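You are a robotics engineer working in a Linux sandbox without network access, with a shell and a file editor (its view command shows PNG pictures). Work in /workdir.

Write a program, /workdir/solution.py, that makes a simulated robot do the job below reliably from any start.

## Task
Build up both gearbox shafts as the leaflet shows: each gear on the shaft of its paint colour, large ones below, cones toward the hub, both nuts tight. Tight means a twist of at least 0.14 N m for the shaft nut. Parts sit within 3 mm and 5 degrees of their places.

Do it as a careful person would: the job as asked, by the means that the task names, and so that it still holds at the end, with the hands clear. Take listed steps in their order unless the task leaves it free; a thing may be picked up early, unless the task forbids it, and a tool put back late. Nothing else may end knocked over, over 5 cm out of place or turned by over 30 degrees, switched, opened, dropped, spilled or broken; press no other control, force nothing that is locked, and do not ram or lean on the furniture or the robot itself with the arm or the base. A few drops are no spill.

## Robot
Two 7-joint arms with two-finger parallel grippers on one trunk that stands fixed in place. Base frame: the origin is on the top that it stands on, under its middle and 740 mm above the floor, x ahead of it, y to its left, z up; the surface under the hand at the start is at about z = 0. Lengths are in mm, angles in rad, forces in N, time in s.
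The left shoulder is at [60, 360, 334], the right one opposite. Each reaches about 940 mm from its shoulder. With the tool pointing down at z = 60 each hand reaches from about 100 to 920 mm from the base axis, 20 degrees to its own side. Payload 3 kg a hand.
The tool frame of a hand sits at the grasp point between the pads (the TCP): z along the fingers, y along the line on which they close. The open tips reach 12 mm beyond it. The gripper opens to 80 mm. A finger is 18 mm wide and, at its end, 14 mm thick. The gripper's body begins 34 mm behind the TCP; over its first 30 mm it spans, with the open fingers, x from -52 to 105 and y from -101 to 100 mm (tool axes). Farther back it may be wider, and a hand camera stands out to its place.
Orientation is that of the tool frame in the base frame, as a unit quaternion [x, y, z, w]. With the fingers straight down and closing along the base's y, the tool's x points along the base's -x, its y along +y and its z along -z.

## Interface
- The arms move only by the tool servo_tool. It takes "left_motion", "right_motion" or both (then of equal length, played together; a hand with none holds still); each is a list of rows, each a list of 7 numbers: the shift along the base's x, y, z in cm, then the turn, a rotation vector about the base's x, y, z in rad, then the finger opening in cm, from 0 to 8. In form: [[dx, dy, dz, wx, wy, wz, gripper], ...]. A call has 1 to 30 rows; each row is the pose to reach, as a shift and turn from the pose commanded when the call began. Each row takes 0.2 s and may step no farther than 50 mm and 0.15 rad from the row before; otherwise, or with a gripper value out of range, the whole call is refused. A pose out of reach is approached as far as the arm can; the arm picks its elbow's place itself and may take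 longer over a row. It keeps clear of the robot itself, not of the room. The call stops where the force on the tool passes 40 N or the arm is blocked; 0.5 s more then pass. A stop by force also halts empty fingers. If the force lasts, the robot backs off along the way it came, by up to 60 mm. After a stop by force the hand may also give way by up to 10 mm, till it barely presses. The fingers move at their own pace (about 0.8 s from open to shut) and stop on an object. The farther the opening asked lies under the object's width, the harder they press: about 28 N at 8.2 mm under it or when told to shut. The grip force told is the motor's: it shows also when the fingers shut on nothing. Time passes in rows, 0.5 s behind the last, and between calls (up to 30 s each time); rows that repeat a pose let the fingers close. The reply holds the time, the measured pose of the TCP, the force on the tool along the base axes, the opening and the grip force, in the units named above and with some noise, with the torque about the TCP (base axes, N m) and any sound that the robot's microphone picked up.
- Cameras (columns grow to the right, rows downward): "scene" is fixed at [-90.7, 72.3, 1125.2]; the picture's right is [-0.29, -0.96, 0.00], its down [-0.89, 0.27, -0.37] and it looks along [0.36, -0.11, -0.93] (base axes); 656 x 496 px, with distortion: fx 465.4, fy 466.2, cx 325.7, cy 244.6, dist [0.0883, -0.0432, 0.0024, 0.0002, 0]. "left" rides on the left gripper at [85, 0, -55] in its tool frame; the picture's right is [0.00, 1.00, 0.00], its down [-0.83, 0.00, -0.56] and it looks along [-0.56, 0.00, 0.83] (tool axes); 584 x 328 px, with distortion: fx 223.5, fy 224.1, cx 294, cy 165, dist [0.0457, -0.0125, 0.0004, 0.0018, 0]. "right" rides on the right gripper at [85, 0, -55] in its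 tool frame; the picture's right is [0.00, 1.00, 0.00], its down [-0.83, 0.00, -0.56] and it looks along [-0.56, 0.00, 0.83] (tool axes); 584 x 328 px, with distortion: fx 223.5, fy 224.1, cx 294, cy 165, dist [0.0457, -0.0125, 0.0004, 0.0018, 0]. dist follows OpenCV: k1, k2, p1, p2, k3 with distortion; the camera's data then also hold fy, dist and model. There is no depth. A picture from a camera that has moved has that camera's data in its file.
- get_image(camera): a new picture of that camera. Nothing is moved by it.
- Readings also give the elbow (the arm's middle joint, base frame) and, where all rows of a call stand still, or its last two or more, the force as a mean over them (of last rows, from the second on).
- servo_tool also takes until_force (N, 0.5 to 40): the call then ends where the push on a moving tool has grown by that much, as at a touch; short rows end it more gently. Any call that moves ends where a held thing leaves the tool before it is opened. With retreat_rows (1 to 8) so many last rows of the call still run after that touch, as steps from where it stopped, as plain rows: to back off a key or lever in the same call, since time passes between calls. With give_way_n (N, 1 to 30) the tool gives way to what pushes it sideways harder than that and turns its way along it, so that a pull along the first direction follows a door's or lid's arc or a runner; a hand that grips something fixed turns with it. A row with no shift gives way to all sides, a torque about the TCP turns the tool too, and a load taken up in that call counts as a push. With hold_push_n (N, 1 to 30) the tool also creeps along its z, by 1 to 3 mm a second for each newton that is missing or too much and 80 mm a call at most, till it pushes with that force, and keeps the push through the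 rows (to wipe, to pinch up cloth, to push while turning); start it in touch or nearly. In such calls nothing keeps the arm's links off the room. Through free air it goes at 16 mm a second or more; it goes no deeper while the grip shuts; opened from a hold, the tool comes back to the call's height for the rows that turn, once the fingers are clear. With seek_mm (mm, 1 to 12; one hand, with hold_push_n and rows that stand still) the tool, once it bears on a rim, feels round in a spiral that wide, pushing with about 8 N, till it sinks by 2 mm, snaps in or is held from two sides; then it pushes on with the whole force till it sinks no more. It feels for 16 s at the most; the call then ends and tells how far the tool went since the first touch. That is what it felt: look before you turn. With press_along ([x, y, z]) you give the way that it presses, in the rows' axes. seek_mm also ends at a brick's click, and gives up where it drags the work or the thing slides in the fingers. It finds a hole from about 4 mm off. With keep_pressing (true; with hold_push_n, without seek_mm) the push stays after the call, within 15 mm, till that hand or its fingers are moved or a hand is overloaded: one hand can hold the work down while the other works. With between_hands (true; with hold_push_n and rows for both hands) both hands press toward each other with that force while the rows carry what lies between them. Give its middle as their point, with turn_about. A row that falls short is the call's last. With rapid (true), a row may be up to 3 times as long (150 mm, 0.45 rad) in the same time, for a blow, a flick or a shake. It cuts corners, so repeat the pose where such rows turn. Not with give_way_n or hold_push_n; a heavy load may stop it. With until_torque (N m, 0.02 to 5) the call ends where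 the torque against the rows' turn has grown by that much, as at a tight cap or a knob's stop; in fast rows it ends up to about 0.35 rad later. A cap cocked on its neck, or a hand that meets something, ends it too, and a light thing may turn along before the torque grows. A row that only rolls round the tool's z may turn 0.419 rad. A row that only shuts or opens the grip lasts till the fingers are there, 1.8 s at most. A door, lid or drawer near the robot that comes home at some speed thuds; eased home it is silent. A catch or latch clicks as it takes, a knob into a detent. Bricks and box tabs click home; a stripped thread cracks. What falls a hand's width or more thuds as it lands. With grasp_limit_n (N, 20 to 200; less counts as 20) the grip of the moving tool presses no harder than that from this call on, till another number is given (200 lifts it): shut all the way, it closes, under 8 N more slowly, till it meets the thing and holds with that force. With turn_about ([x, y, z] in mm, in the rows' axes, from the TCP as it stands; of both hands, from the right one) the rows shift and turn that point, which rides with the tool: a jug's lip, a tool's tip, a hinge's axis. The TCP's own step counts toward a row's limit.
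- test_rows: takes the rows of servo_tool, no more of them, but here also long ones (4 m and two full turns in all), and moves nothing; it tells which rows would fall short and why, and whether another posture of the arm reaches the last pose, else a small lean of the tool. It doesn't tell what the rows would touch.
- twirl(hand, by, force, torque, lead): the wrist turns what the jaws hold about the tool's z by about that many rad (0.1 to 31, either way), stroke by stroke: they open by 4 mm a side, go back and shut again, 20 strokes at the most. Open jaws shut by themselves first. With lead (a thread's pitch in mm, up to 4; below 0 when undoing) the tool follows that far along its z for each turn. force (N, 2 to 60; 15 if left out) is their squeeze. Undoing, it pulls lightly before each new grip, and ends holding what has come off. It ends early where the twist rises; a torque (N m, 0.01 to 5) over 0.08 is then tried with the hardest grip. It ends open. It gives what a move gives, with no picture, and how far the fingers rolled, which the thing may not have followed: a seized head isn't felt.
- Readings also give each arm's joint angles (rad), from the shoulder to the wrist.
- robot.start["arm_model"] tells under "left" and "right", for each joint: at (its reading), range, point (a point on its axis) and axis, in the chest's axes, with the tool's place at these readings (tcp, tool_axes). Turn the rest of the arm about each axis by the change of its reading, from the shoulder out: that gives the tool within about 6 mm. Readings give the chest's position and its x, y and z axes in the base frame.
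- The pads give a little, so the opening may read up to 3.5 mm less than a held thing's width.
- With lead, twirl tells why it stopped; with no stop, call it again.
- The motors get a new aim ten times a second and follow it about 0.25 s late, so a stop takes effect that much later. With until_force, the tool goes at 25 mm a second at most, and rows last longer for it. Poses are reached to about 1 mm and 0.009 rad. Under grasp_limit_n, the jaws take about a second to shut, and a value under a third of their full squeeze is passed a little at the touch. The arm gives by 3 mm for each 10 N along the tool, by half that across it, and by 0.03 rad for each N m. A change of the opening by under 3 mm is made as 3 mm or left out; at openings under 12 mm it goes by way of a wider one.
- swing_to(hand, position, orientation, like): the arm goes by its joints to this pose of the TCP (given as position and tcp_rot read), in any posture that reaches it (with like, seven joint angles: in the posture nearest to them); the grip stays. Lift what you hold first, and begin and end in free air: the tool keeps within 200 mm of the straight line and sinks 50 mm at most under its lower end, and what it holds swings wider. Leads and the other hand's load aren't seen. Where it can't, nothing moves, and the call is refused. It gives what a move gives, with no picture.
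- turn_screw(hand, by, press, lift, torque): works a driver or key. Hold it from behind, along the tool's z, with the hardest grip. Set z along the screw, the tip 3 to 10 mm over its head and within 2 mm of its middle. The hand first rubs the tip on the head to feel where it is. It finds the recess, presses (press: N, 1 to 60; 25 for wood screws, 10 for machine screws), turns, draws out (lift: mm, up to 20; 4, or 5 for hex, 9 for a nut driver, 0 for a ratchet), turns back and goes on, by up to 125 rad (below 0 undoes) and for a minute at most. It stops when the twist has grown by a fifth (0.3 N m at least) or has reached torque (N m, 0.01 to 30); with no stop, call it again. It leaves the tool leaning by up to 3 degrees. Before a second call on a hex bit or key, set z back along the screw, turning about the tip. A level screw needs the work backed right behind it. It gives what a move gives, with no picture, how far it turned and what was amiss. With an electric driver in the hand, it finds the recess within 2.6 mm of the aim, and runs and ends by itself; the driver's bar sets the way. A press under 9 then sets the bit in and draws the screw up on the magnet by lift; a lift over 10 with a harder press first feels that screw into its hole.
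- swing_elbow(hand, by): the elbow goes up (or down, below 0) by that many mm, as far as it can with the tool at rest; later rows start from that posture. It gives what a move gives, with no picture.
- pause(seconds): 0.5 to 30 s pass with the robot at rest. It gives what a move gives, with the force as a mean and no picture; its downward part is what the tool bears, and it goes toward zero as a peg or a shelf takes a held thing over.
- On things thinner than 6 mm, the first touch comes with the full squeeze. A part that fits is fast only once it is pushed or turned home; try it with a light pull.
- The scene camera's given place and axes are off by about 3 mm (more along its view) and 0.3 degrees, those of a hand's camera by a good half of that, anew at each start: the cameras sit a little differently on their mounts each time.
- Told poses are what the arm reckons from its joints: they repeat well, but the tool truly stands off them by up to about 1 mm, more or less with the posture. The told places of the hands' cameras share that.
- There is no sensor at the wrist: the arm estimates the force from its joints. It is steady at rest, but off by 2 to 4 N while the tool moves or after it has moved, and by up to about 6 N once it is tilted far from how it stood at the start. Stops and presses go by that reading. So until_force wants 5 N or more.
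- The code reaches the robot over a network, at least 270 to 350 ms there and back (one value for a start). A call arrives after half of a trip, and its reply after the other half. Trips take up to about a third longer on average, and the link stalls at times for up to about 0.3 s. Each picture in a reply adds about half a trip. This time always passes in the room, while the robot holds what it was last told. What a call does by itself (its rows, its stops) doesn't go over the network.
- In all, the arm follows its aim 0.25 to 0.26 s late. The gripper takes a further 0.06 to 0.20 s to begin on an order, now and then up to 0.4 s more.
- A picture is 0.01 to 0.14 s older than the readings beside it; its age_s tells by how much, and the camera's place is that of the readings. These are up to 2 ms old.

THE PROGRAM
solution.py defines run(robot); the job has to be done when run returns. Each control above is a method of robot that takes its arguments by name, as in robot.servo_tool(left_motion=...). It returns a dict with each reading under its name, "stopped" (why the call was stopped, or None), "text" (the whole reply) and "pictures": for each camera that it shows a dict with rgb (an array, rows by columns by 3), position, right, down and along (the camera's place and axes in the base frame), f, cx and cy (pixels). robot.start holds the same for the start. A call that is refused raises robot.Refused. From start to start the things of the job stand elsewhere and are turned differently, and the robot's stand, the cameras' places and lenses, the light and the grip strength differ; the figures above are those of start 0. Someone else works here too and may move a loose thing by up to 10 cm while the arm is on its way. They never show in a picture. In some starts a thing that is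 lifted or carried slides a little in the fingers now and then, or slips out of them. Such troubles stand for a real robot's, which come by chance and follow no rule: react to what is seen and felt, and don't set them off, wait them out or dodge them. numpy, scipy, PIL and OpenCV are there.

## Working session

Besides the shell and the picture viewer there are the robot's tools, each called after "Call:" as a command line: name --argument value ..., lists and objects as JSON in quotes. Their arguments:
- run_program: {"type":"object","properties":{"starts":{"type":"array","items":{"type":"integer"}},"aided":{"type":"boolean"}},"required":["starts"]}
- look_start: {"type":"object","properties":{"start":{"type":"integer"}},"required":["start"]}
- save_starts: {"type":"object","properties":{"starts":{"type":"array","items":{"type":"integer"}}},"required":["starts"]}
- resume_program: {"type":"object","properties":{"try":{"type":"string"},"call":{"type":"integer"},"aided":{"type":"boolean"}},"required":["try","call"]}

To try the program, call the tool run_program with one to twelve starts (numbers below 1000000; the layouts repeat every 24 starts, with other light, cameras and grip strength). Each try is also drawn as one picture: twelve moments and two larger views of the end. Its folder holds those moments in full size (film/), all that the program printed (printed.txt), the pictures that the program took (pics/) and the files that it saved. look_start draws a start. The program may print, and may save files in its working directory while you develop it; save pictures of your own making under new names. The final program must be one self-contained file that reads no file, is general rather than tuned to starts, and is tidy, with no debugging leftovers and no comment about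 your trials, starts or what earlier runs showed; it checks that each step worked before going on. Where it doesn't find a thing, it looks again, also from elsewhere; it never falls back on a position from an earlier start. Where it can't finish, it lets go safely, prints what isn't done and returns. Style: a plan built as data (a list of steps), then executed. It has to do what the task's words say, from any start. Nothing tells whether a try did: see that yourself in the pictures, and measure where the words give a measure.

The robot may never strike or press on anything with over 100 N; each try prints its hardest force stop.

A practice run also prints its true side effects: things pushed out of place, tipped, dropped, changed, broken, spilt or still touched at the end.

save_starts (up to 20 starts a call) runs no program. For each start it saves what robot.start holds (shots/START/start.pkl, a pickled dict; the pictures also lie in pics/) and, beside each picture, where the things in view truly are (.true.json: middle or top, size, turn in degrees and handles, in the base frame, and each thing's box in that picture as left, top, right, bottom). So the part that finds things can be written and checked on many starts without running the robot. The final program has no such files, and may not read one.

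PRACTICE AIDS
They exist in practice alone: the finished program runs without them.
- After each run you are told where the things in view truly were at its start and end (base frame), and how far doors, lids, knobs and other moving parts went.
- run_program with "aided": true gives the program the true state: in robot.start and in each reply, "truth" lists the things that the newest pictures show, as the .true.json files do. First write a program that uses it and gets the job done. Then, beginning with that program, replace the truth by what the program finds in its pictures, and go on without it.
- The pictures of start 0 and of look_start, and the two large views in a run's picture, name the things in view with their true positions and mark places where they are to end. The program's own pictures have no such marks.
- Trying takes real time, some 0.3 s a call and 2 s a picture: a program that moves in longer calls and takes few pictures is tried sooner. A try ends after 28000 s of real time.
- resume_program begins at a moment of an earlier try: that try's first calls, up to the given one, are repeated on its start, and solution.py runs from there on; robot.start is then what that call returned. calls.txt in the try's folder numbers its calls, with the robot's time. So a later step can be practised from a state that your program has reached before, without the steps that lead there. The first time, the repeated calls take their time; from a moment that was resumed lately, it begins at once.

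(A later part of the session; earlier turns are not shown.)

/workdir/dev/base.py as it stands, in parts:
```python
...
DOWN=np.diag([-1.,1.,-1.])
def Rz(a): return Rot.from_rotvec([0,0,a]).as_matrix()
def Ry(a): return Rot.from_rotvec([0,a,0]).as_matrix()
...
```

Call:
run_program --starts '[0]' --aided true

```text
start 0: the program ran to its end; ended at 107 s after 75 calls; force stops 0; side effects: none; picture: runs/005_start0/film.png
truly, at the start (base frame, mm): ball bearing middle [132.0, 10.0, 7.0], turned 157.0 degrees; large yellow marked gear middle [381.0, 264.0, 14.0], turned 29.0 degrees; brass synchro ring middle [268.0, 225.0, 4.0], turned 156.0 degrees; synchro hub middle [594.0, 287.0, 11.0], turned -64.0 degrees; brass synchro ring middle [524.0, 33.0, 4.0], turned 161.0 degrees; small yellow marked gear middle [239.0, -451.0, 14.0], turned -46.0 degrees; ball bearing middle [553.0, -340.0, 7.0], turned -122.0 degrees; large blue marked gear middle [404.0, -253.0, 14.0], turned 43.0 degrees; brass synchro ring middle [259.0, -3.0, 4.0], turned -120.0 degrees; synchro hub middle [296.0, -249.0, 11.0], turned 114.0 degrees; brass synchro ring middle [142.0, -260.0, 4.0], turned -113.0 degrees; small blue marked gear middle [155.0, 248.0, 14.0], turned -137.0 degrees; shaft nut middle [509.0, -39.0, 7.0], turned -142.0 degrees; shaft nut middle [208.0, -89.0, 7.0], turned -22.0 degrees; leaflet middle [677.0, -20.0, 133.0], turned -88.0 degrees
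truly, at the end (base frame, mm): ball bearing middle [132.0, 10.0, 7.0], turned 157.0 degrees; large yellow marked gear middle [381.0, 264.0, 14.0], turned 29.0 degrees; synchro hub middle [594.0, 287.0, 11.0], turned -64.0 degrees; brass synchro ring middle [524.0, 33.0, 4.0], turned 161.0 degrees; ball bearing middle [553.0, -340.0, 7.0], turned -122.0 degrees; large blue marked gear middle [404.0, -253.0, 14.0], turned 43.0 degrees; brass synchro ring middle [259.0, -3.0, 4.0], turned -120.0 degrees; synchro hub middle [296.0, -249.0, 11.0], turned 114.0 degrees; brass synchro ring middle [142.0, -260.0, 4.0], turned -113.0 degrees; shaft nut middle [509.0, -39.0, 7.0], turned -142.0 degrees; shaft nut middle [208.0, -89.0, 7.0], turned -22.0 degrees; leaflet middle [702.0, -24.0, 133.0], turned -94.0 degrees
 [252.8, 180.2, 171.0] None F [-0.6, -2.4, 0.4] w 80.0 0.0 t 52.1 []
move left [132.  10.  48.] -> [219.8, 134.1, 137.4] None F [-1.8, 0.1, -1.0] w 80.0 0.0 t 54.6 []
move left [138.2   2.2  55. ] -> [214.6, 128.0, 134.3] None F [-1.5, -0.8, -1.7] w 80.0 0.1 t 56.2 []
move left [132.  10. 240.] -> [198.3, 106.4, 157.1] None F [-2.5, 0.4, -2.9] w 80.0 0.1 t 58.0 []
move left [400. 400. 300.] -> [223.2, 143.6, 173.5] None F [-1.3, -1.5, 0.4] w 80.0 0.0 t 59.7 []
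move right [ 297.3 -469.   230. ] -> [297.2, -469.2, 229.8] None F [-1.2, -0.7, -0.8] w 80.0 0.0 t 62.0 []
move right [ 297.3 -469.    79.2] -> [296.9, -468.6, 79.7] None F [-1.3, 0.2, -1.0] w 80.0 0.1 t 64.7 []
move right [ 239. -451.   48.] -> [257.9, -457.8, 57.5] None F [-1.4, 1.1, 0.5] w 80.0 0.0 t 70.1 []
move right [ 248.6 -454.    55. ] -> [259.3, -457.8, 57.6] None F [-1.6, 1.4, 1.1] w 80.0 0.0 t 71.7 []
move right [ 239. -451.  240.] -> [260.2, -458.1, 58.5] None F [-1.5, 1.4, 1.0] w 80.0 0.0 t 73.2 []
move right [ 465.1 -253.   230. ] -> [465.2, -252.9, 229.7] None F [-1.4, -1.4, -0.4] w 80.0 0.1 t 75.9 []
move right [ 465.1 -253.    79.2] -> [464.1, -252.8, 78.7] None F [-1.2, -0.4, -0.6] w 80.0 0.1 t 77.7 []
move right [ 404. -253.   48.] -> [404.4, -253.9, 48.8] None F [-1.3, 0.5, -0.1] w 80.0 0.1 t 79.9 []
move right [ 414. -253.   55.] -> [413.9, -252.8, 55.0] None F [-1.0, 0.8, -0.3] w 80.0 0.0 t 82.6 []
move right [ 404. -253.  240.] -> [403.9, -253.2, 239.4] None F [-1.0, 0.7, -1.5] w 80.0 0.2 t 85.0 []
move right [246.  -41.2 230. ] -> [245.6, -40.3, 230.2] None F [0.8, 0.1, -1.5] w 80.0 0.0 t 87.4 []
move right [246.  -41.2  79.2] -> [246.6, -41.3, 199.4] None F [-0.9, 2.2, 0.5] w 80.0 0.1 t 88.9 []
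move right [208. -89.  48.] -> [208.0, -88.4, 48.0] None F [-0.4, -1.0, -1.0] w 80.0 0.1 t 91.4 []
move right [214.2 -81.2  55. ] -> [214.4, -81.5, 55.0] None F [-1.3, -1.1, 0.1] w 80.0 0.1 t 93.8 []
move right [208. -89. 240.] -> [207.5, -89.8, 241.0] None F [-0.3, 0.0, 0.4] w 80.0 0.0 t 96.8 []
move right [ 400. -400.  300.] -> [400.3, -399.5, 299.6] None F [-0.1, 0.6, 0.1] w 80.0 0.1 t 99.6 []
move left [400.  20. 260.] -> [226.7, 141.3, 174.0] None F [-2.8, -2.4, 0.1] w 80.0 0.1 t 100.7 []
move left [450.  20. 200.] -> [237.4, 136.0, 174.3] None F [-2.9, -0.4, 0.2] w 80.0 0.0 t 102.4 []
move left [330.  20. 220.] -> [329.5, 19.8, 219.1] None F [-0.7, -0.1, -0.2] w 80.0 0.1 t 105.4 []
move left [400.  20. 260.] -> [332.2, 20.3, 220.2] None F [-2.0, 0.8, -1.0] w 80.0 0.1 t 107.0 []
```

```bash
cd /workdir; cat runs/005_start0/printed.txt | head -28
```

```text
move right [ 450. -400.  330.] -> [450.7, -399.6, 329.6] None F [0.2, 1.0, -0.6] w 80.0 0.1 t 2.7 []
move left [450. 300. 364.] -> [449.9, 300.6, 364.0] None F [-2.0, 0.6, -1.2] w 80.0 0.0 t 4.5 []
move left [442.1 264.  230. ] -> [441.8, 263.1, 229.6] None F [-1.8, -1.5, -1.3] w 80.0 0.0 t 6.2 []
move left [442.1 264.   79.2] -> [442.3, 264.2, 79.7] None F [-2.1, -0.8, -1.5] w 80.0 0.1 t 8.0 []
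move left [381. 264.  48.] -> [381.1, 264.1, 48.0] None F [-2.0, 0.4, 0.3] w 80.0 0.0 t 10.2 []
move left [391. 264.  55.] -> [391.1, 263.3, 54.8] None F [-0.2, -1.3, -0.7] w 80.0 0.2 t 14.4 []
move left [381. 264. 240.] -> [380.1, 264.8, 240.5] None F [-1.3, -1.7, -0.4] w 80.0 0.0 t 17.3 []
move left [193.  200.2 230. ] -> [251.5, 220.1, 233.3] None F [-1.1, 1.2, -0.3] w 80.0 0.0 t 19.3 []
move left [193.  200.2  79.2] -> [229.2, 212.1, 169.8] None F [0.4, 0.3, -2.5] w 80.0 0.0 t 20.8 []
move left [155. 248.  48.] -> [229.2, 211.9, 168.9] None F [0.8, -0.7, -1.3] w 80.0 0.1 t 22.4 []
move left [161.2 240.2  55. ] -> [229.3, 211.9, 168.9] None F [0.8, -0.6, -1.4] w 80.0 0.0 t 23.9 []
move left [155. 248. 240.] -> [228.7, 213.4, 171.0] None F [-0.3, -2.0, -1.6] w 80.0 0.2 t 25.6 []
move left [655.1 287.  230. ] -> [291.0, 224.6, 178.9] None F [-1.7, -1.1, 0.4] w 80.0 0.1 t 26.8 []
move left [655.1 287.   79.2] -> [654.6, 286.7, 79.6] None F [-1.4, 1.3, -1.5] w 80.0 0.1 t 30.3 []
move left [594. 287.  48.] -> [593.8, 286.8, 47.9] None F [-1.6, -3.1, -1.5] w 80.0 0.0 t 32.5 []
move left [604. 287.  55.] -> [604.5, 287.4, 54.7] None F [0.2, 1.8, -0.3] w 80.0 0.1 t 34.8 []
move left [594. 287. 240.] -> [593.8, 286.8, 240.1] None F [-0.5, -1.2, -1.6] w 80.0 0.1 t 37.2 []
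move left [326.3 243.  230. ] -> [326.4, 242.9, 230.6] None F [-1.9, 0.3, -2.7] w 80.0 0.0 t 39.5 []
move left [326.3 243.   79.2] -> [326.2, 242.9, 78.6] None F [-0.6, -0.3, -0.7] w 80.0 0.1 t 41.3 []
move left [268. 225.  48.] -> [268.5, 224.7, 48.2] None F [-1.3, 0.7, 0.4] w 80.0 0.0 t 43.5 []
move left [277.6 228.   55. ] -> [277.2, 228.8, 55.0] None F [-1.7, -1.1, -2.3] w 80.0 0.0 t 45.8 []
move left [268. 225. 240.] -> [271.1, 226.2, 182.6] None F [-2.6, 0.9, -1.7] w 80.0 0.0 t 49.5 []
move left [170.  -37.8 230. ] -> [263.2, 205.7, 184.3] None F [-3.5, -1.7, -1.3] w 80.0 0.0 t 50.6 []
move left [170.  -37.8  79.2] -> [252.8, 180.2, 171.0] None F [-0.6, -2.4, 0.4] w 80.0 0.0 t 52.1 []
move left [132.  10.  48.] -> [219.8, 134.1, 137.4] None F [-1.8, 0.1, -1.0] w 80.0 0.0 t 54.6 []
move left [138.2   2.2  55. ] -> [214.6, 128.0, 134.3] None F [-1.5, -0.8, -1.7] w 80.0 0.1 t 56.2 []
move left [132.  10. 240.] -> [198.3, 106.4, 157.1] None F [-2.5, 0.4, -2.9] w 80.0 0.1 t 58.0 []
move left [400. 400. 300.] -> [223.2, 143.6, 173.5] None F [-1.3, -1.5, 0.4] w 80.0 0.0 t 59.7 []
```

View /workdir/runs/005_start0/film.png

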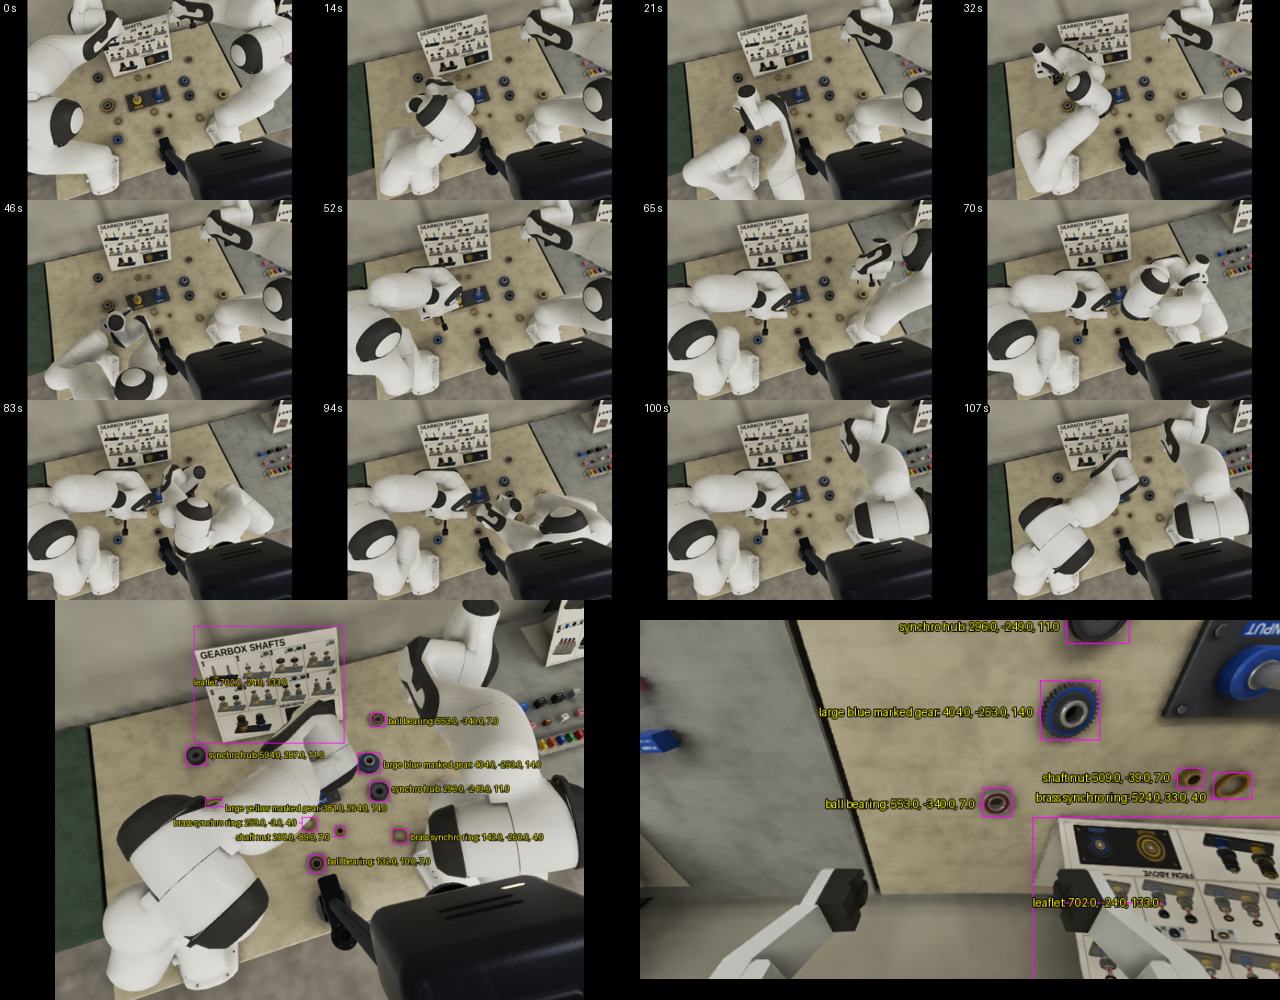

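```bash
cd /workdir; cat > dev/cam.py <<'E'
import pickle,numpy as np,cv2,glob
def proj(p,P):
    d=np.asarray(P,float)-p['position']; z=d@p['along']; x=d@p['right']/z; y=d@p['down']/z
    k1,k2,p1,p2,k3=p['dist']; r2=x*x+y*y; g=1+k1*r2+k2*r2*r2
    return np.stack([(x*g+2*p1*x*y+p2*(r2+2*x*x))*p['f']+p['cx'],(y*g+p1*(r2+2*y*y)+2*p2*x*y)*p['fy']+p['cy']],-1)
def crop(p,P,half,size=480,flip=True):
    u=proj(p,P); d=np.linalg.norm(np.array(P)-p['position']); h=half/d*p['f']*1.1
    s=size/2/h*(-1 if flip else 1)
    M=np.array([[s,0,size/2-s*u[0]],[0,s,size/2-s*u[1]]])
    return cv2.warpAffine(p['rgb'][:,:,::-1],M,(size,size),flags=cv2.INTER_CUBIC)
def mont(ims,cols):
    ims=list(ims)
    while len(ims)%cols: ims.append(np.zeros_like(ims[0]))
    return np.vstack([np.hstack(ims[i:i+cols]) for i in range(0,len(ims),cols)])
def gam(im,g=0.6): return (255*(im/255.)**g).astype(np.uint8)
E
python3 - <<'E'
import sys; sys.path.insert(0,'dev')
from cam import *
ims=[]
for nm,P,h in [('LY',(381,264,14),52),('LB',(404,-253,14),46),('SY',(239,-451,14),42)]:
    for v in['top','mid','side']:
        ims.append(gam(crop(pickle.load(open(f'runs/005_start0/{nm}_{v}.pkl','rb')),P,h,520)))
cv2.imwrite('dev/a.png',mont(ims,3))
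ims=[]
for nm,P,h in [('hub',(594,287,11),42),('ring',(268,225,4),34),('nut',(208,-89,6),24)]:
    for v in['top','mid','side']:
        ims.append(gam(crop(pickle.load(open(f'runs/005_start0/{nm}_{v}.pkl','rb')),P,h,520)))
cv2.imwrite('dev/b.png',mont(ims,3))
E
```

```text
(no output)
```

View /workdir/dev/a.png

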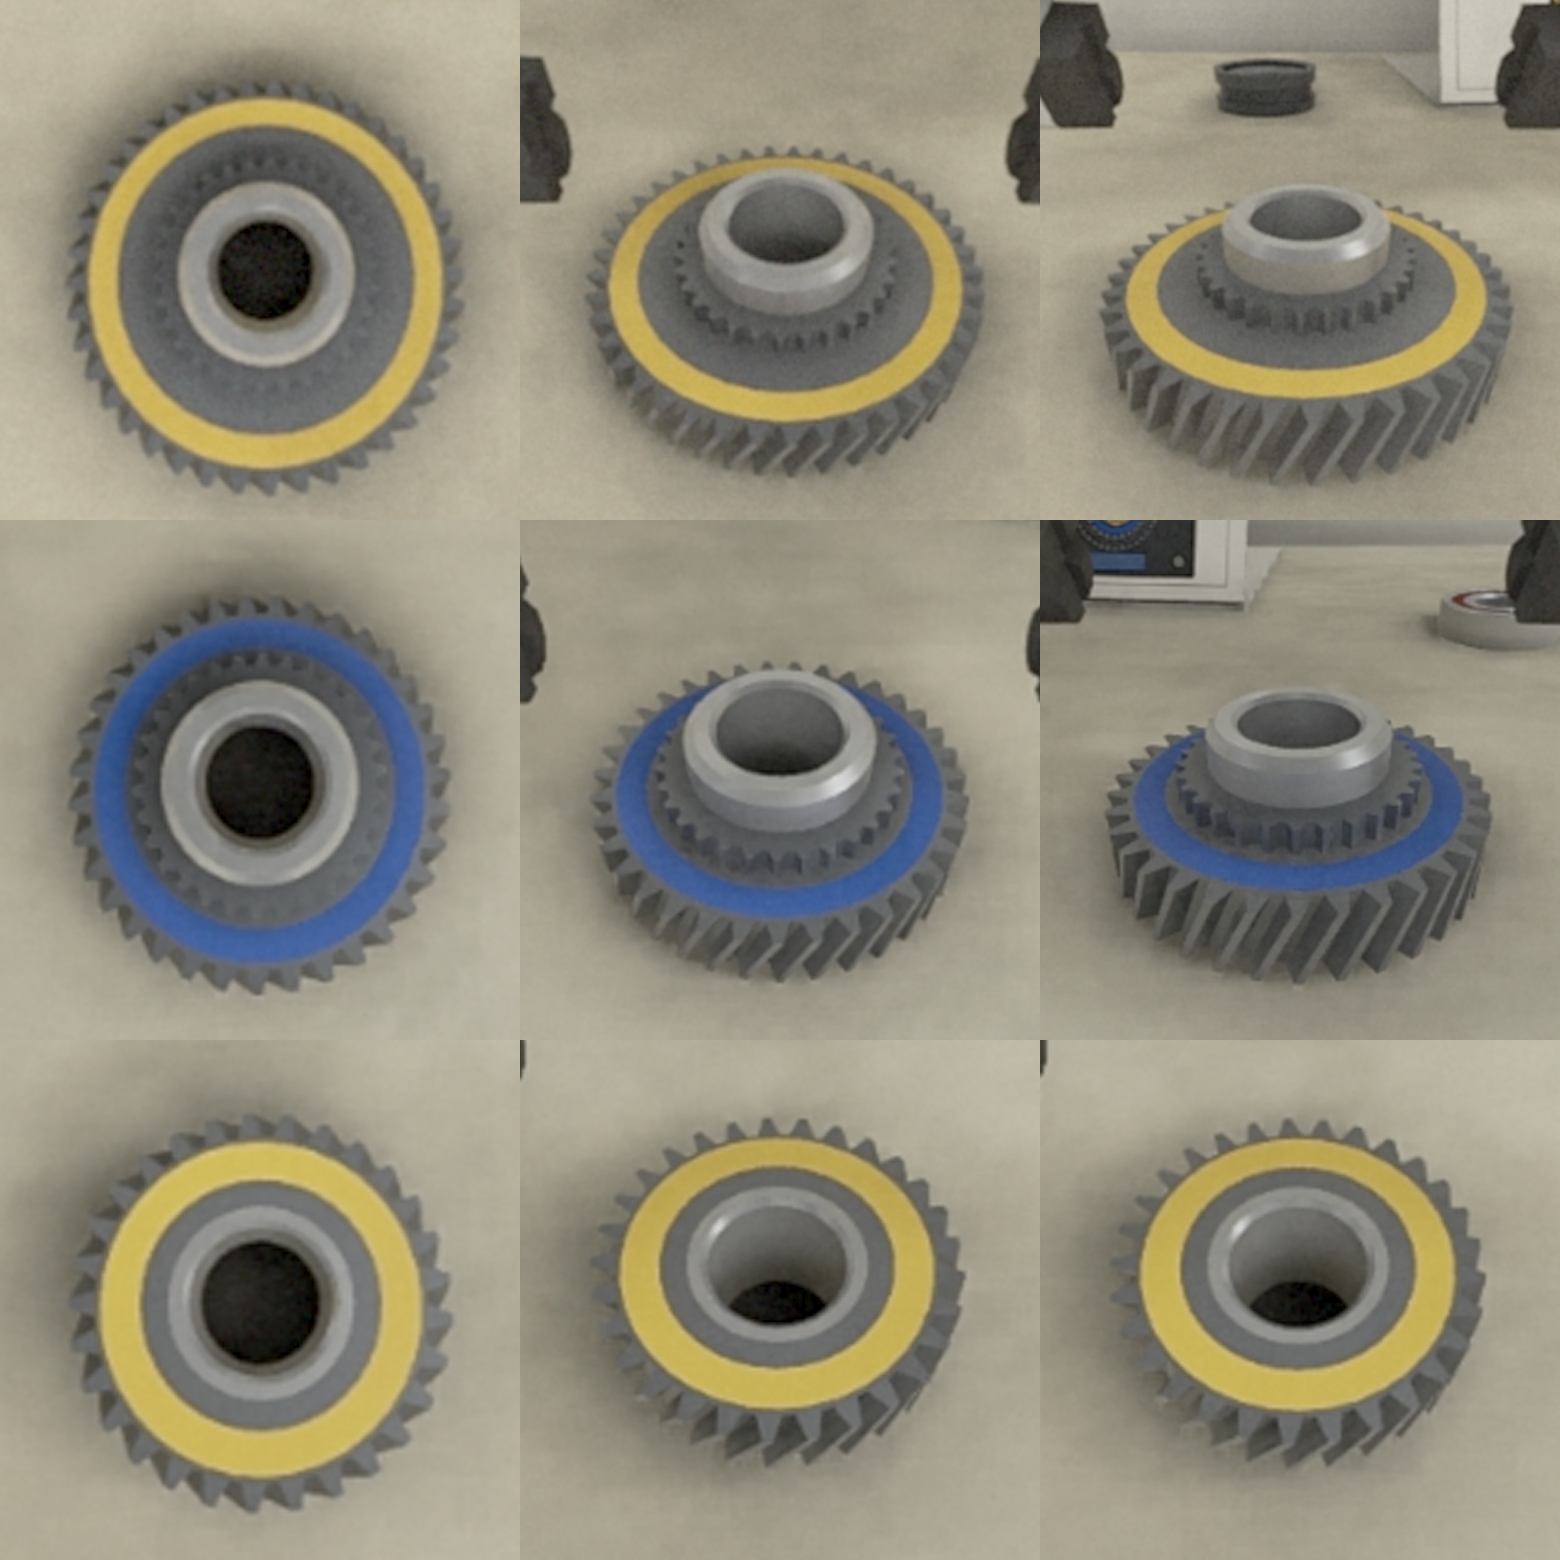

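View /workdir/dev/b.png

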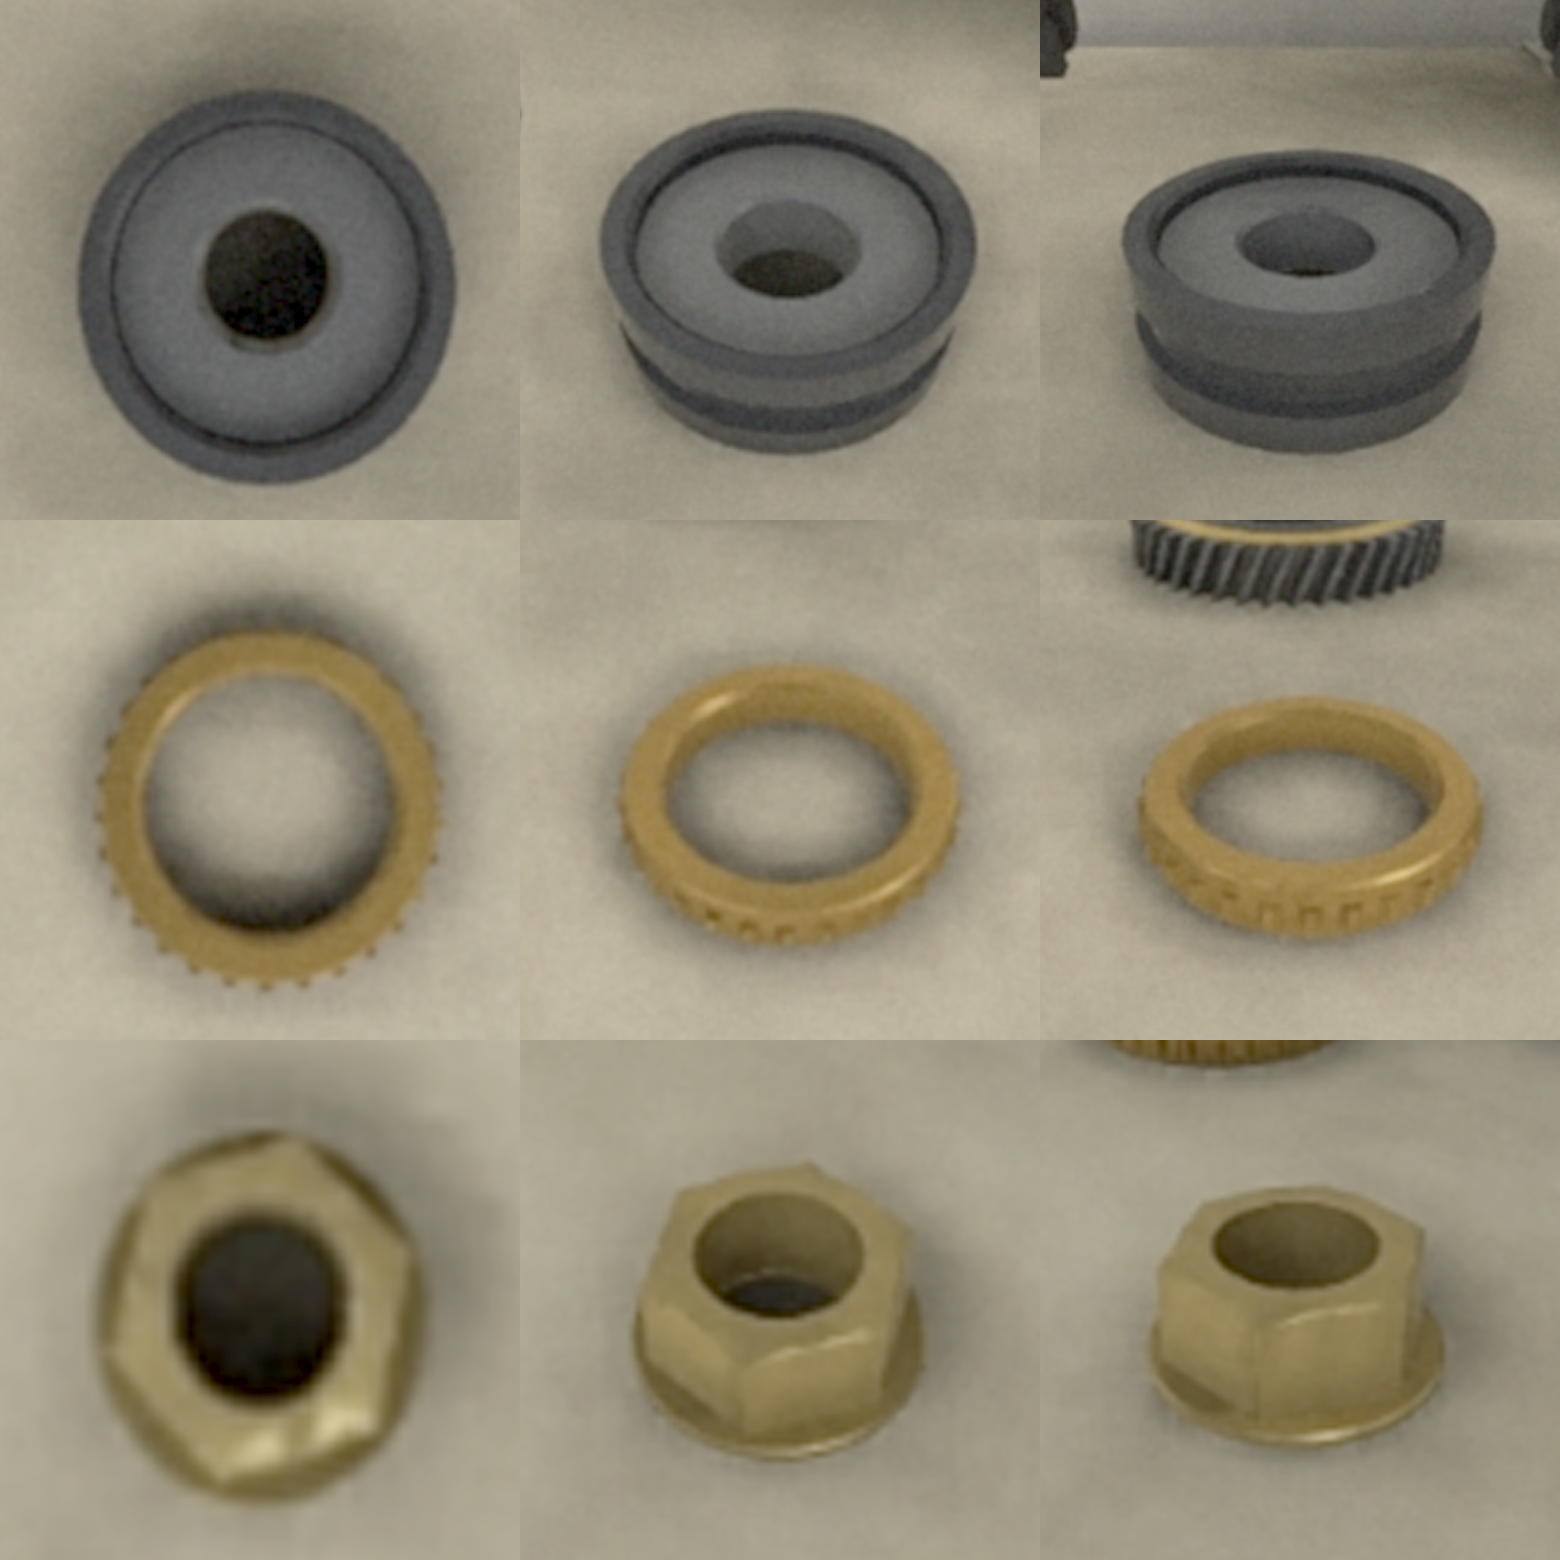

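```bash
cd /workdir; python3 - <<'E'
import sys; sys.path.insert(0,'dev')
from cam import *
p=pickle.load(open('runs/005_start0/plate2.pkl','rb')); print({k:v for k,v in p.items() if k!='rgb'})
cv2.imwrite('dev/a.png',cv2.resize(gam(p['rgb'][::-1,::-1,::-1],0.7),None,fx=3,fy=3,interpolation=cv2.INTER_CUBIC))
E
```

```text
{'position': array([228.4,  20.3, 225.1]), 'right': array([ 4.7e-03,  1.0e+00, -8.0e-04]), 'down': array([ 0.4559, -0.0015,  0.89  ]), 'along': array([ 0.89  , -0.0046, -0.4559]), 'f': 223.5, 'cx': 294.0, 'cy': 165.0, 'fy': 224.1, 'dist': array([ 0.0457, -0.0125,  0.0004,  0.0018,  0.    ]), 'model': 'radial', 'age_s': 0.133}
```

View /workdir/dev/a.png

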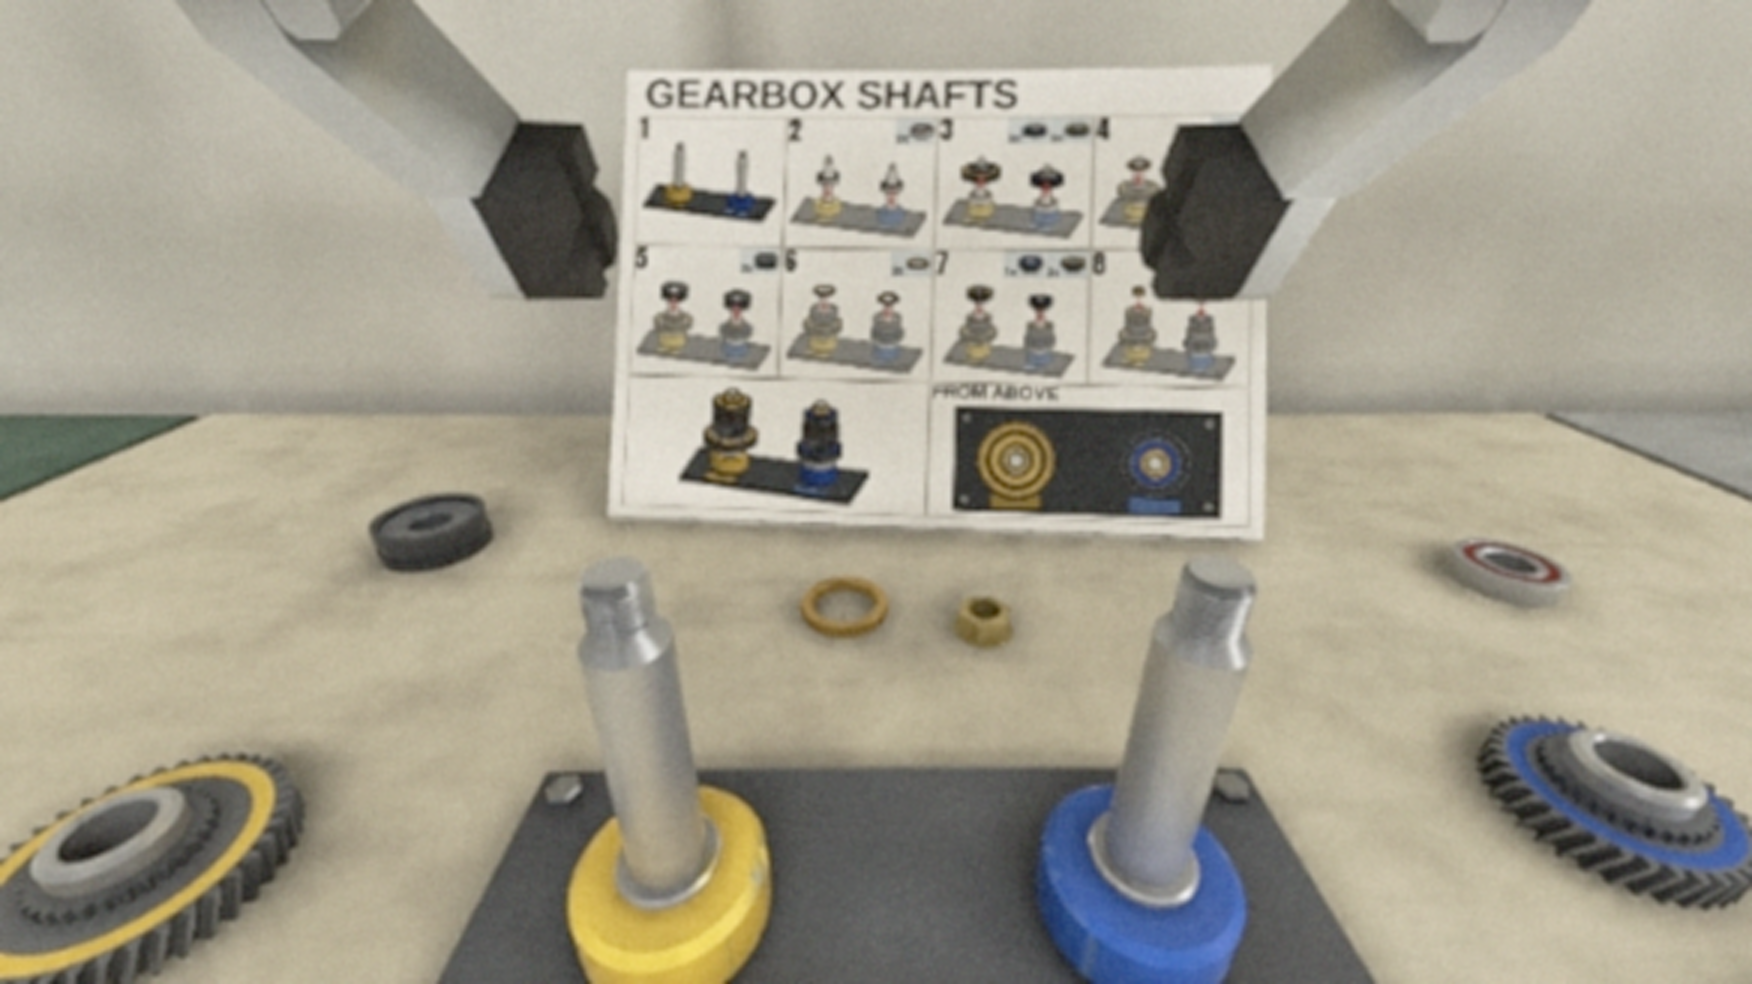

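```bash
cd /workdir; python3 - <<'E'
import json,numpy as np
L=json.load(open('dev/layouts.json'))
for s,d in L.items():
    lf=[t for t in d if t['name']=='leaflet'][0]
    a=np.radians(lf['yaw']+90); R=np.array([[np.cos(a),-np.sin(a)],[np.sin(a),np.cos(a)]])
    for t in d:
        if t['name']=='leaflet': continue
        p=np.array(t['centre'][:2]); r=sorted([np.linalg.norm(p-[60,360]),np.linalg.norm(p-[60,-360])])
        q=R.T@(p-lf['centre'][:2]); g=np.maximum(np.abs(q)-[96.5,210],0)
        if r[0]<275 and r[1]>700: print('reach',s,t['name'],p,np.round(r))
        elif r[0]<150: print('   base',s,t['name'],p,np.round(r))
        if np.linalg.norm(g)<62: print('          leaflet',s,t['name'],p,np.round(q),np.round(g))
        if np.linalg.norm(p-[30,0])<140: print('                    post',s,t['name'],p)
E
```

```text
                    post 0 ball bearing [132.  10.]
          leaflet 0 brass synchro ring [524.  33.] [-151.   58.] [55.  0.]
reach 0 small yellow marked gear [ 239. -451.] [201. 831.]
   base 0 brass synchro ring [ 142. -260.] [129. 625.]
   base 0 small blue marked gear [155. 248.] [147. 615.]
reach 1 ball bearing [258. 352.] [198. 739.]
reach 1 synchro hub [ 235. -328.] [178. 710.]
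                    post 1 small blue marked gear [163.  31.]
reach 1 shaft nut [ 333. -369.] [273. 778.]
   base 2 brass synchro ring [174. 272.] [144. 642.]
reach 2 large blue marked gear [ 189. -353.] [129. 725.]
reach 2 synchro hub [ 304. -339.] [245. 740.]
reach 2 brass synchro ring [ 174. -499.] [180. 867.]
reach 3 brass synchro ring [297. 466.] [260. 859.]
reach 3 brass synchro ring [ 172. -448.] [142. 816.]
reach 4 large yellow marked gear [324. 401.] [267. 805.]
   base 4 small blue marked gear [103. 222.] [145. 584.]
          leaflet 4 shaft nut [ 489. -177.] [-143. -206.] [46.  0.]
                    post 5 brass synchro ring [161. -46.]
   base 6 ball bearing [184. 286.] [144. 658.]
reach 6 synchro hub [269. 453.] [229. 839.]
reach 6 brass synchro ring [166. 507.] [181. 873.]
reach 6 shaft nut [265. 343.] [206. 732.]
reach 7 large yellow marked gear [161. 509.] [180. 875.]
reach 7 synchro hub [309. 397.] [252. 797.]
reach 7 brass synchro ring [ 289. -339.] [230. 736.]
          leaflet 7 shaft nut [552. -19.] [-156. -176.] [60.  0.]
reach 8 ball bearing [261. 388.] [203. 775.]
reach 8 small blue marked gear [149. 517.] [180. 882.]
                    post 8 brass synchro ring [95.  0.]
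reach 9 brass synchro ring [299. 377.] [240. 775.]
   base 9 ball bearing [ 126. -242.] [135. 606.]
reach 9 brass synchro ring [ 266. -325.] [209. 715.]
reach 11 brass synchro ring [284. 377.] [225. 770.]
reach 11 ball bearing [ 265. -470.] [233. 855.]
reach 12 synchro hub [260. 353.] [200. 741.]
reach 12 brass synchro ring [ 163. -515.] [186. 881.]
reach 14 large yellow marked gear [247. 489.] [227. 869.]
reach 14 brass synchro ring [281. 307.] [227. 703.]
   base 14 brass synchro ring [189. 297.] [144. 670.]
          leaflet 14 small blue marked gear [541. 296.] [-157.  204.] [60.  0.]
reach 15 brass synchro ring [ 205. -528.] [222. 900.]
   base 15 synchro hub [ 161. -258.] [144. 626.]
reach 15 brass synchro ring [ 314. -440.] [266. 839.]
reach 15 small blue marked gear [315. 368.] [255. 771.]
reach 16 ball bearing [282. 312.] [227. 708.]
                    post 16 brass synchro ring [102. -63.]
          leaflet 16 small blue marked gear [540. 124.] [-153.   24.] [57.  0.]
reach 17 brass synchro ring [ 255. -521.] [253. 902.]
reach 17 brass synchro ring [ 202. -348.] [143. 722.]
reach 18 brass synchro ring [ 330. -337.] [271. 747.]
reach 18 shaft nut [333. 356.] [273. 766.]
          leaflet 18 shaft nut [ 547. -283.] [-135. -227.] [39. 17.]
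reach 19 synchro hub [121. 616.] [263. 978.]
   base 19 brass synchro ring [167. 278.] [135. 647.]
                    post 19 synchro hub [156. -31.]
reach 19 small blue marked gear [256. 438.] [211. 822.]
reach 20 brass synchro ring [180. 355.] [120. 725.]
reach 20 synchro hub [ 318. -297.] [266. 706.]
reach 21 brass synchro ring [ 182. -420.] [136. 789.]
                    post 22 brass synchro ring [ 74. 120.]
reach 22 small yellow marked gear [ 213. -405.] [159. 780.]
reach 22 ball bearing [ 166. -543.] [211. 909.]
          leaflet 22 shaft nut [441.  39.] [-153.  178.] [56.  0.]
          leaflet 22 shaft nut [ 466. -404.] [-104. -263.] [ 8. 53.]
reach 23 brass synchro ring [211. 340.] [152. 716.]
```

```bash
cd /workdir; cat > dev/kin.py <<'E'
def skew(v):
    return np.array([[0, -v[2], v[1]], [v[2], 0, -v[0]], [-v[1], v[0], 0.]])
def unit(v):
    v=np.asarray(v,float); return v/np.linalg.norm(v,axis=-1,keepdims=True)
class Arm:
    def __init__(self, start, hand):
        m = start["arm_model"][hand]
        chest, axes = np.array(start["chest position"]), np.array(start["chest axes"])
        self.hand=hand
        self.q0 = np.array(m["at"]); self.lo, self.hi = np.array(m["range"]).T
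        self.point = chest + np.array(m["point"]) @ axes
        self.axis = unit(np.array(m["axis"]) @ axes)
        self.tcp = chest + np.array(m["tcp"]) @ axes
        self.tool = Rot.from_matrix((np.array(m["tool_axes"]) @ axes).T).as_matrix()
    def links(self, q):
        q = np.atleast_2d(q); R = np.tile(np.eye(3), (len(q), 1, 1)); t = np.zeros((len(q), 3))
        Rs, ts = [R], [t]
        for j in range(7):
            K = skew(self.axis[j]); a = (q[:, j] - self.q0[j])[:, None, None]
            T = np.eye(3) + np.sin(a) * K + (1 - np.cos(a)) * (K @ K)
            t = t + np.einsum("nij,nj->ni", R, self.point[j] - T @ self.point[j]); R = R @ T
            Rs.append(R); ts.append(t)
        return np.stack(Rs, 1), np.stack(ts, 1)
    def fk(self, q):
        R, t = self.links(q)
        return R[:, 7] @ self.tcp + t[:, 7], R[:, 7] @ self.tool
    def ik(self, p, R, q, steps=40, centre=0.0):
        q = np.array(np.atleast_2d(q), float)
        for i in range(steps + 1):
            Rs, ts = self.links(q)
            at = Rs[:, 7] @ self.tcp + ts[:, 7]
            e = np.hstack([(p - at) / 300, Rot.from_matrix(R @ (Rs[:, 7] @ self.tool).transpose(0, 2, 1)).as_rotvec()])
            if i == steps: break
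            ax = np.einsum("njab,jb->nja", Rs[:, :7], self.axis)
            pt = np.einsum("njab,jb->nja", Rs[:, :7], self.point) + ts[:, :7]
            J = np.concatenate([np.cross(ax, at[:, None] - pt) / 300, ax], 2)
            Jp = J @ np.linalg.inv(J.transpose(0, 2, 1) @ J + 1e-4 * np.eye(6))
            push = (np.maximum(self.lo + .35 - q, 0) - np.maximum(q - self.hi + .35, 0)) * (centre if i < steps - 4 else 0)
            dq = push + np.einsum("nij,nj->ni", Jp, e - np.einsum("nji,nj->ni", J, push))
            dq /= np.maximum(1, np.abs(dq).max(1, keepdims=True) / 0.4)
            q = np.clip(q + dq, self.lo + .02, self.hi - .02)
        return q, np.linalg.norm(e, axis=1) < 2e-3
    def margin(self,q): return np.minimum(q-self.lo,self.hi-q).min(-1)
E
cat > dev/t1.py <<'E'
exec(open('dev/base.py').read()); exec(open('dev/kin.py').read())
np.set_printoptions(precision=2,suppress=True,linewidth=150)
d=pickle.load(open('shots/0/start.pkl','rb'))
A=Arm(d,'right'); L=Arm(d,'left')
print(A.fk([-0.026, -0.473, -0.07, 2.555, -0.037, 1.059, -0.072]))
for a in (A,L):
    Rs,ts=a.links(np.zeros(7)); print(np.einsum('jab,jb->ja',Rs[0,:7],a.point)+ts[0,:7]); print(np.einsum('jab,jb->ja',Rs[0,:7],a.axis)); print(a.fk(np.zeros(7)))
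rng=np.random.default_rng(0)
for r in (130,160,200,240):
  for tilt in (0,15):
    p=np.array([60+r,-360,14.]); N=600
    seeds=rng.uniform(A.lo,A.hi,(N,7))
    yaw=rng.uniform(-np.pi,np.pi,N)
    R=np.array([Rz(y)@Ry(np.radians(tilt))@DOWN for y in yaw])
    t0=time.time(); q,ok=A.ik(p,R,seeds,60,0.5)
    m=A.margin(q)*ok
    print(r,tilt,ok.sum(),time.time()-t0)
    for i in np.argsort(-m)[:6]: print('   ',round(yaw[i],2),q[i],round(m[i],2))
E
python3 dev/t1.py
```

```text
(array([[ 450.77, -399.71,  329.37]]), array([[[-1., -0., -0.],
        [-0.,  1., -0.],
        [ 0., -0., -1.]]]))
[[  59.9  -360.1   333.8 ]
 [  59.9  -360.1   333.8 ]
 [  59.92 -360.06  649.83]
 [ 142.43 -360.14  649.87]
 [  60.02 -360.14 1033.93]
 [  60.02 -360.14 1033.93]
 [ -27.95 -360.18 1140.89]]
[[ 0.  0.  1.]
 [ 0.  1.  0.]
 [ 0. -0.  1.]
 [-0.  1. -0.]
 [ 0. -0.  1.]
 [-0.  1.  0.]
 [ 0.  0.  1.]]
(array([[ -27.89, -360.18, 1240.89]]), array([[[ 1., -0.,  0.],
        [ 0.,  1.,  0.],
        [-0., -0.,  1.]]]))
[[  59.9   359.9   333.8 ]
 [  59.9   359.9   333.8 ]
 [  59.94  359.9   649.85]
 [ 142.39  359.83  649.85]
 [  59.91  359.93 1033.84]
 [  59.91  359.93 1033.84]
 [ -28.14  359.88 1140.84]]
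[[ 0.  0. -1.]
 [ 0.  1.  0.]
 [-0.  0. -1.]
 [ 0.  1. -0.]
 [ 0. -0. -1.]
 [ 0.  1. -0.]
 [ 0. -0. -1.]]
(array([[ -28.16,  359.91, 1240.84]]), array([[[ 1.,  0., -0.],
        [-0.,  1.,  0.],
        [ 0., -0.,  1.]]]))
130 0 68 0.1873939037322998
    1.95 [ 0.44  0.3  -0.16  2.97  2.77  0.13  1.85] 0.07
    -0.33 [-0.41  0.3   0.15  2.96 -2.79  0.13 -3.43] 0.07
    1.99 [ 0.46  0.3  -0.17  2.97  2.76  0.13  1.83] 0.07
    2.2 [ 0.49  0.3  -0.18  2.97  2.74  0.14  1.66] 0.07
    -0.3 [-0.39  0.3   0.14  2.96 -2.8   0.12 -3.44] 0.06
    2.14 [ 0.56  0.3  -0.21  2.98  2.69  0.15  1.79] 0.06
130 15 55 0.18529033660888672
    0.3 [ 0.07  0.45  0.24  2.82  2.54 -0.18 -2.52] 0.22
    -0.74 [-0.47  0.45  0.01  2.83 -2.63 -0.14 -3.37] 0.21
    -0.66 [-0.4   0.45 -0.01  2.82 -2.66 -0.15 -3.39] 0.21
    -0.66 [-0.4   0.45 -0.02  2.82 -2.66 -0.15 -3.39] 0.21
    0.65 [ 0.37  0.44  0.11  2.85  2.46 -0.15 -2.63] 0.19
    0.12 [-0.16  0.45  0.48  2.87  2.25 -0.2  -2.06] 0.16
160 0 98 0.1838841438293457
    2.01 [ 0.34  0.31 -0.09  2.89  2.71  0.07  1.83] 0.15
    2.01 [ 0.34  0.31 -0.09  2.89  2.7   0.07  1.82] 0.15
    -0.48 [-0.36  0.31  0.1   2.89 -2.69  0.07 -3.38] 0.14
    -1.93 [ 0.45  0.31 -0.14  2.91  2.61  0.09 -0.36] 0.13
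    -0.1 [ 0.45  0.31 -0.14  2.91  2.61  0.09 -2.2 ] 0.13
    -0.36 [-0.31  0.31  0.08  2.88 -2.74  0.06 -3.42] 0.12
160 15 61 0.1798994541168213
    -0.6 [-0.6   0.5   0.6   2.75  2.52 -0.23 -1.95] 0.29
    -0.92 [-0.5   0.46  0.03  2.78 -2.54 -0.18 -3.31] 0.26
    0.96 [-2.38 -0.49  2.44  2.8  -2.43 -0.17  1.56] 0.23
    -0.09 [ 2.6  -0.54 -2.4   2.82  2.11 -0.34 -1.83] 0.22
    -1.25 [-0.82  0.46  0.68  2.82  2.56 -0.1  -1.49] 0.22
    0.75 [ 0.75  0.51 -0.78  2.82 -2.24 -0.22  1.49] 0.21
200 0 131 0.18773865699768066
    -0.56 [-0.2   0.34 -0.02  2.79 -2.6  -0.01 -3.35] 0.25
    -0.62 [-0.22  0.34 -0.02  2.79 -2.57 -0.01 -3.33] 0.24
    -0.63 [-0.22  0.34 -0.01  2.79 -2.57 -0.01 -3.32] 0.24
    -3.0 [ 0.23  0.34  0.01  2.8   2.56 -0.01  0.68] 0.24
    2.22 [ 0.23  0.34  0.01  2.8   2.56 -0.01  1.75] 0.24
    2.71 [ 0.24  0.34  0.01  2.8   2.55 -0.01  1.28] 0.24
200 15 200 0.1836097240447998
    1.13 [ 0.82  0.54 -0.73  2.69 -2.51 -0.22  1.53] 0.34
    -1.05 [-0.45  0.48  0.03  2.68 -2.51 -0.24 -3.14] 0.34
    -1.21 [-0.59  0.48  0.12  2.7  -2.52 -0.2  -3.04] 0.33
    1.03 [ 0.38  0.47  0.06  2.7   2.39 -0.25 -2.98] 0.32
    0.99 [ 0.79  0.55 -0.71  2.67 -2.51 -0.26  1.65] 0.32
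    -1.22 [ 2.29 -0.53 -2.37  2.72  2.44 -0.2  -1.35] 0.32
240 0 326 0.18584704399108887
    2.26 [ 0.05  0.38  0.16  2.69  2.49 -0.1   1.73] 0.35
    -1.33 [ 0.04  0.38  0.16  2.68  2.51 -0.1  -0.99] 0.35
    0.7 [ 0.04  0.38  0.16  2.68  2.51 -0.1  -3.02] 0.35
    1.93 [-0.04  0.38 -0.16  2.68 -2.51 -0.1   0.4 ] 0.35
    -0.82 [-0.04  0.38 -0.16  2.68 -2.51 -0.1  -3.14] 0.35
    2.19 [-0.04  0.38 -0.16  2.68 -2.51 -0.1   0.14] 0.35
240 15 284 0.1837007999420166
    -1.45 [-0.89  0.56  0.83  2.66  2.36 -0.21 -1.05] 0.36
    -1.66 [-0.85  0.51  0.75  2.66  2.51 -0.13 -1.03] 0.35
    1.66 [ 0.85  0.51 -0.75  2.66 -2.51 -0.14  1.03] 0.35
    -1.6 [-0.76  0.5   0.29  2.65 -2.51 -0.16 -2.67] 0.35
    -1.39 [ 2.28 -0.57 -2.38  2.61  2.52 -0.23 -1.31] 0.34
    -1.38 [-0.86  0.57  0.76  2.61  2.51 -0.23 -1.31] 0.34
```

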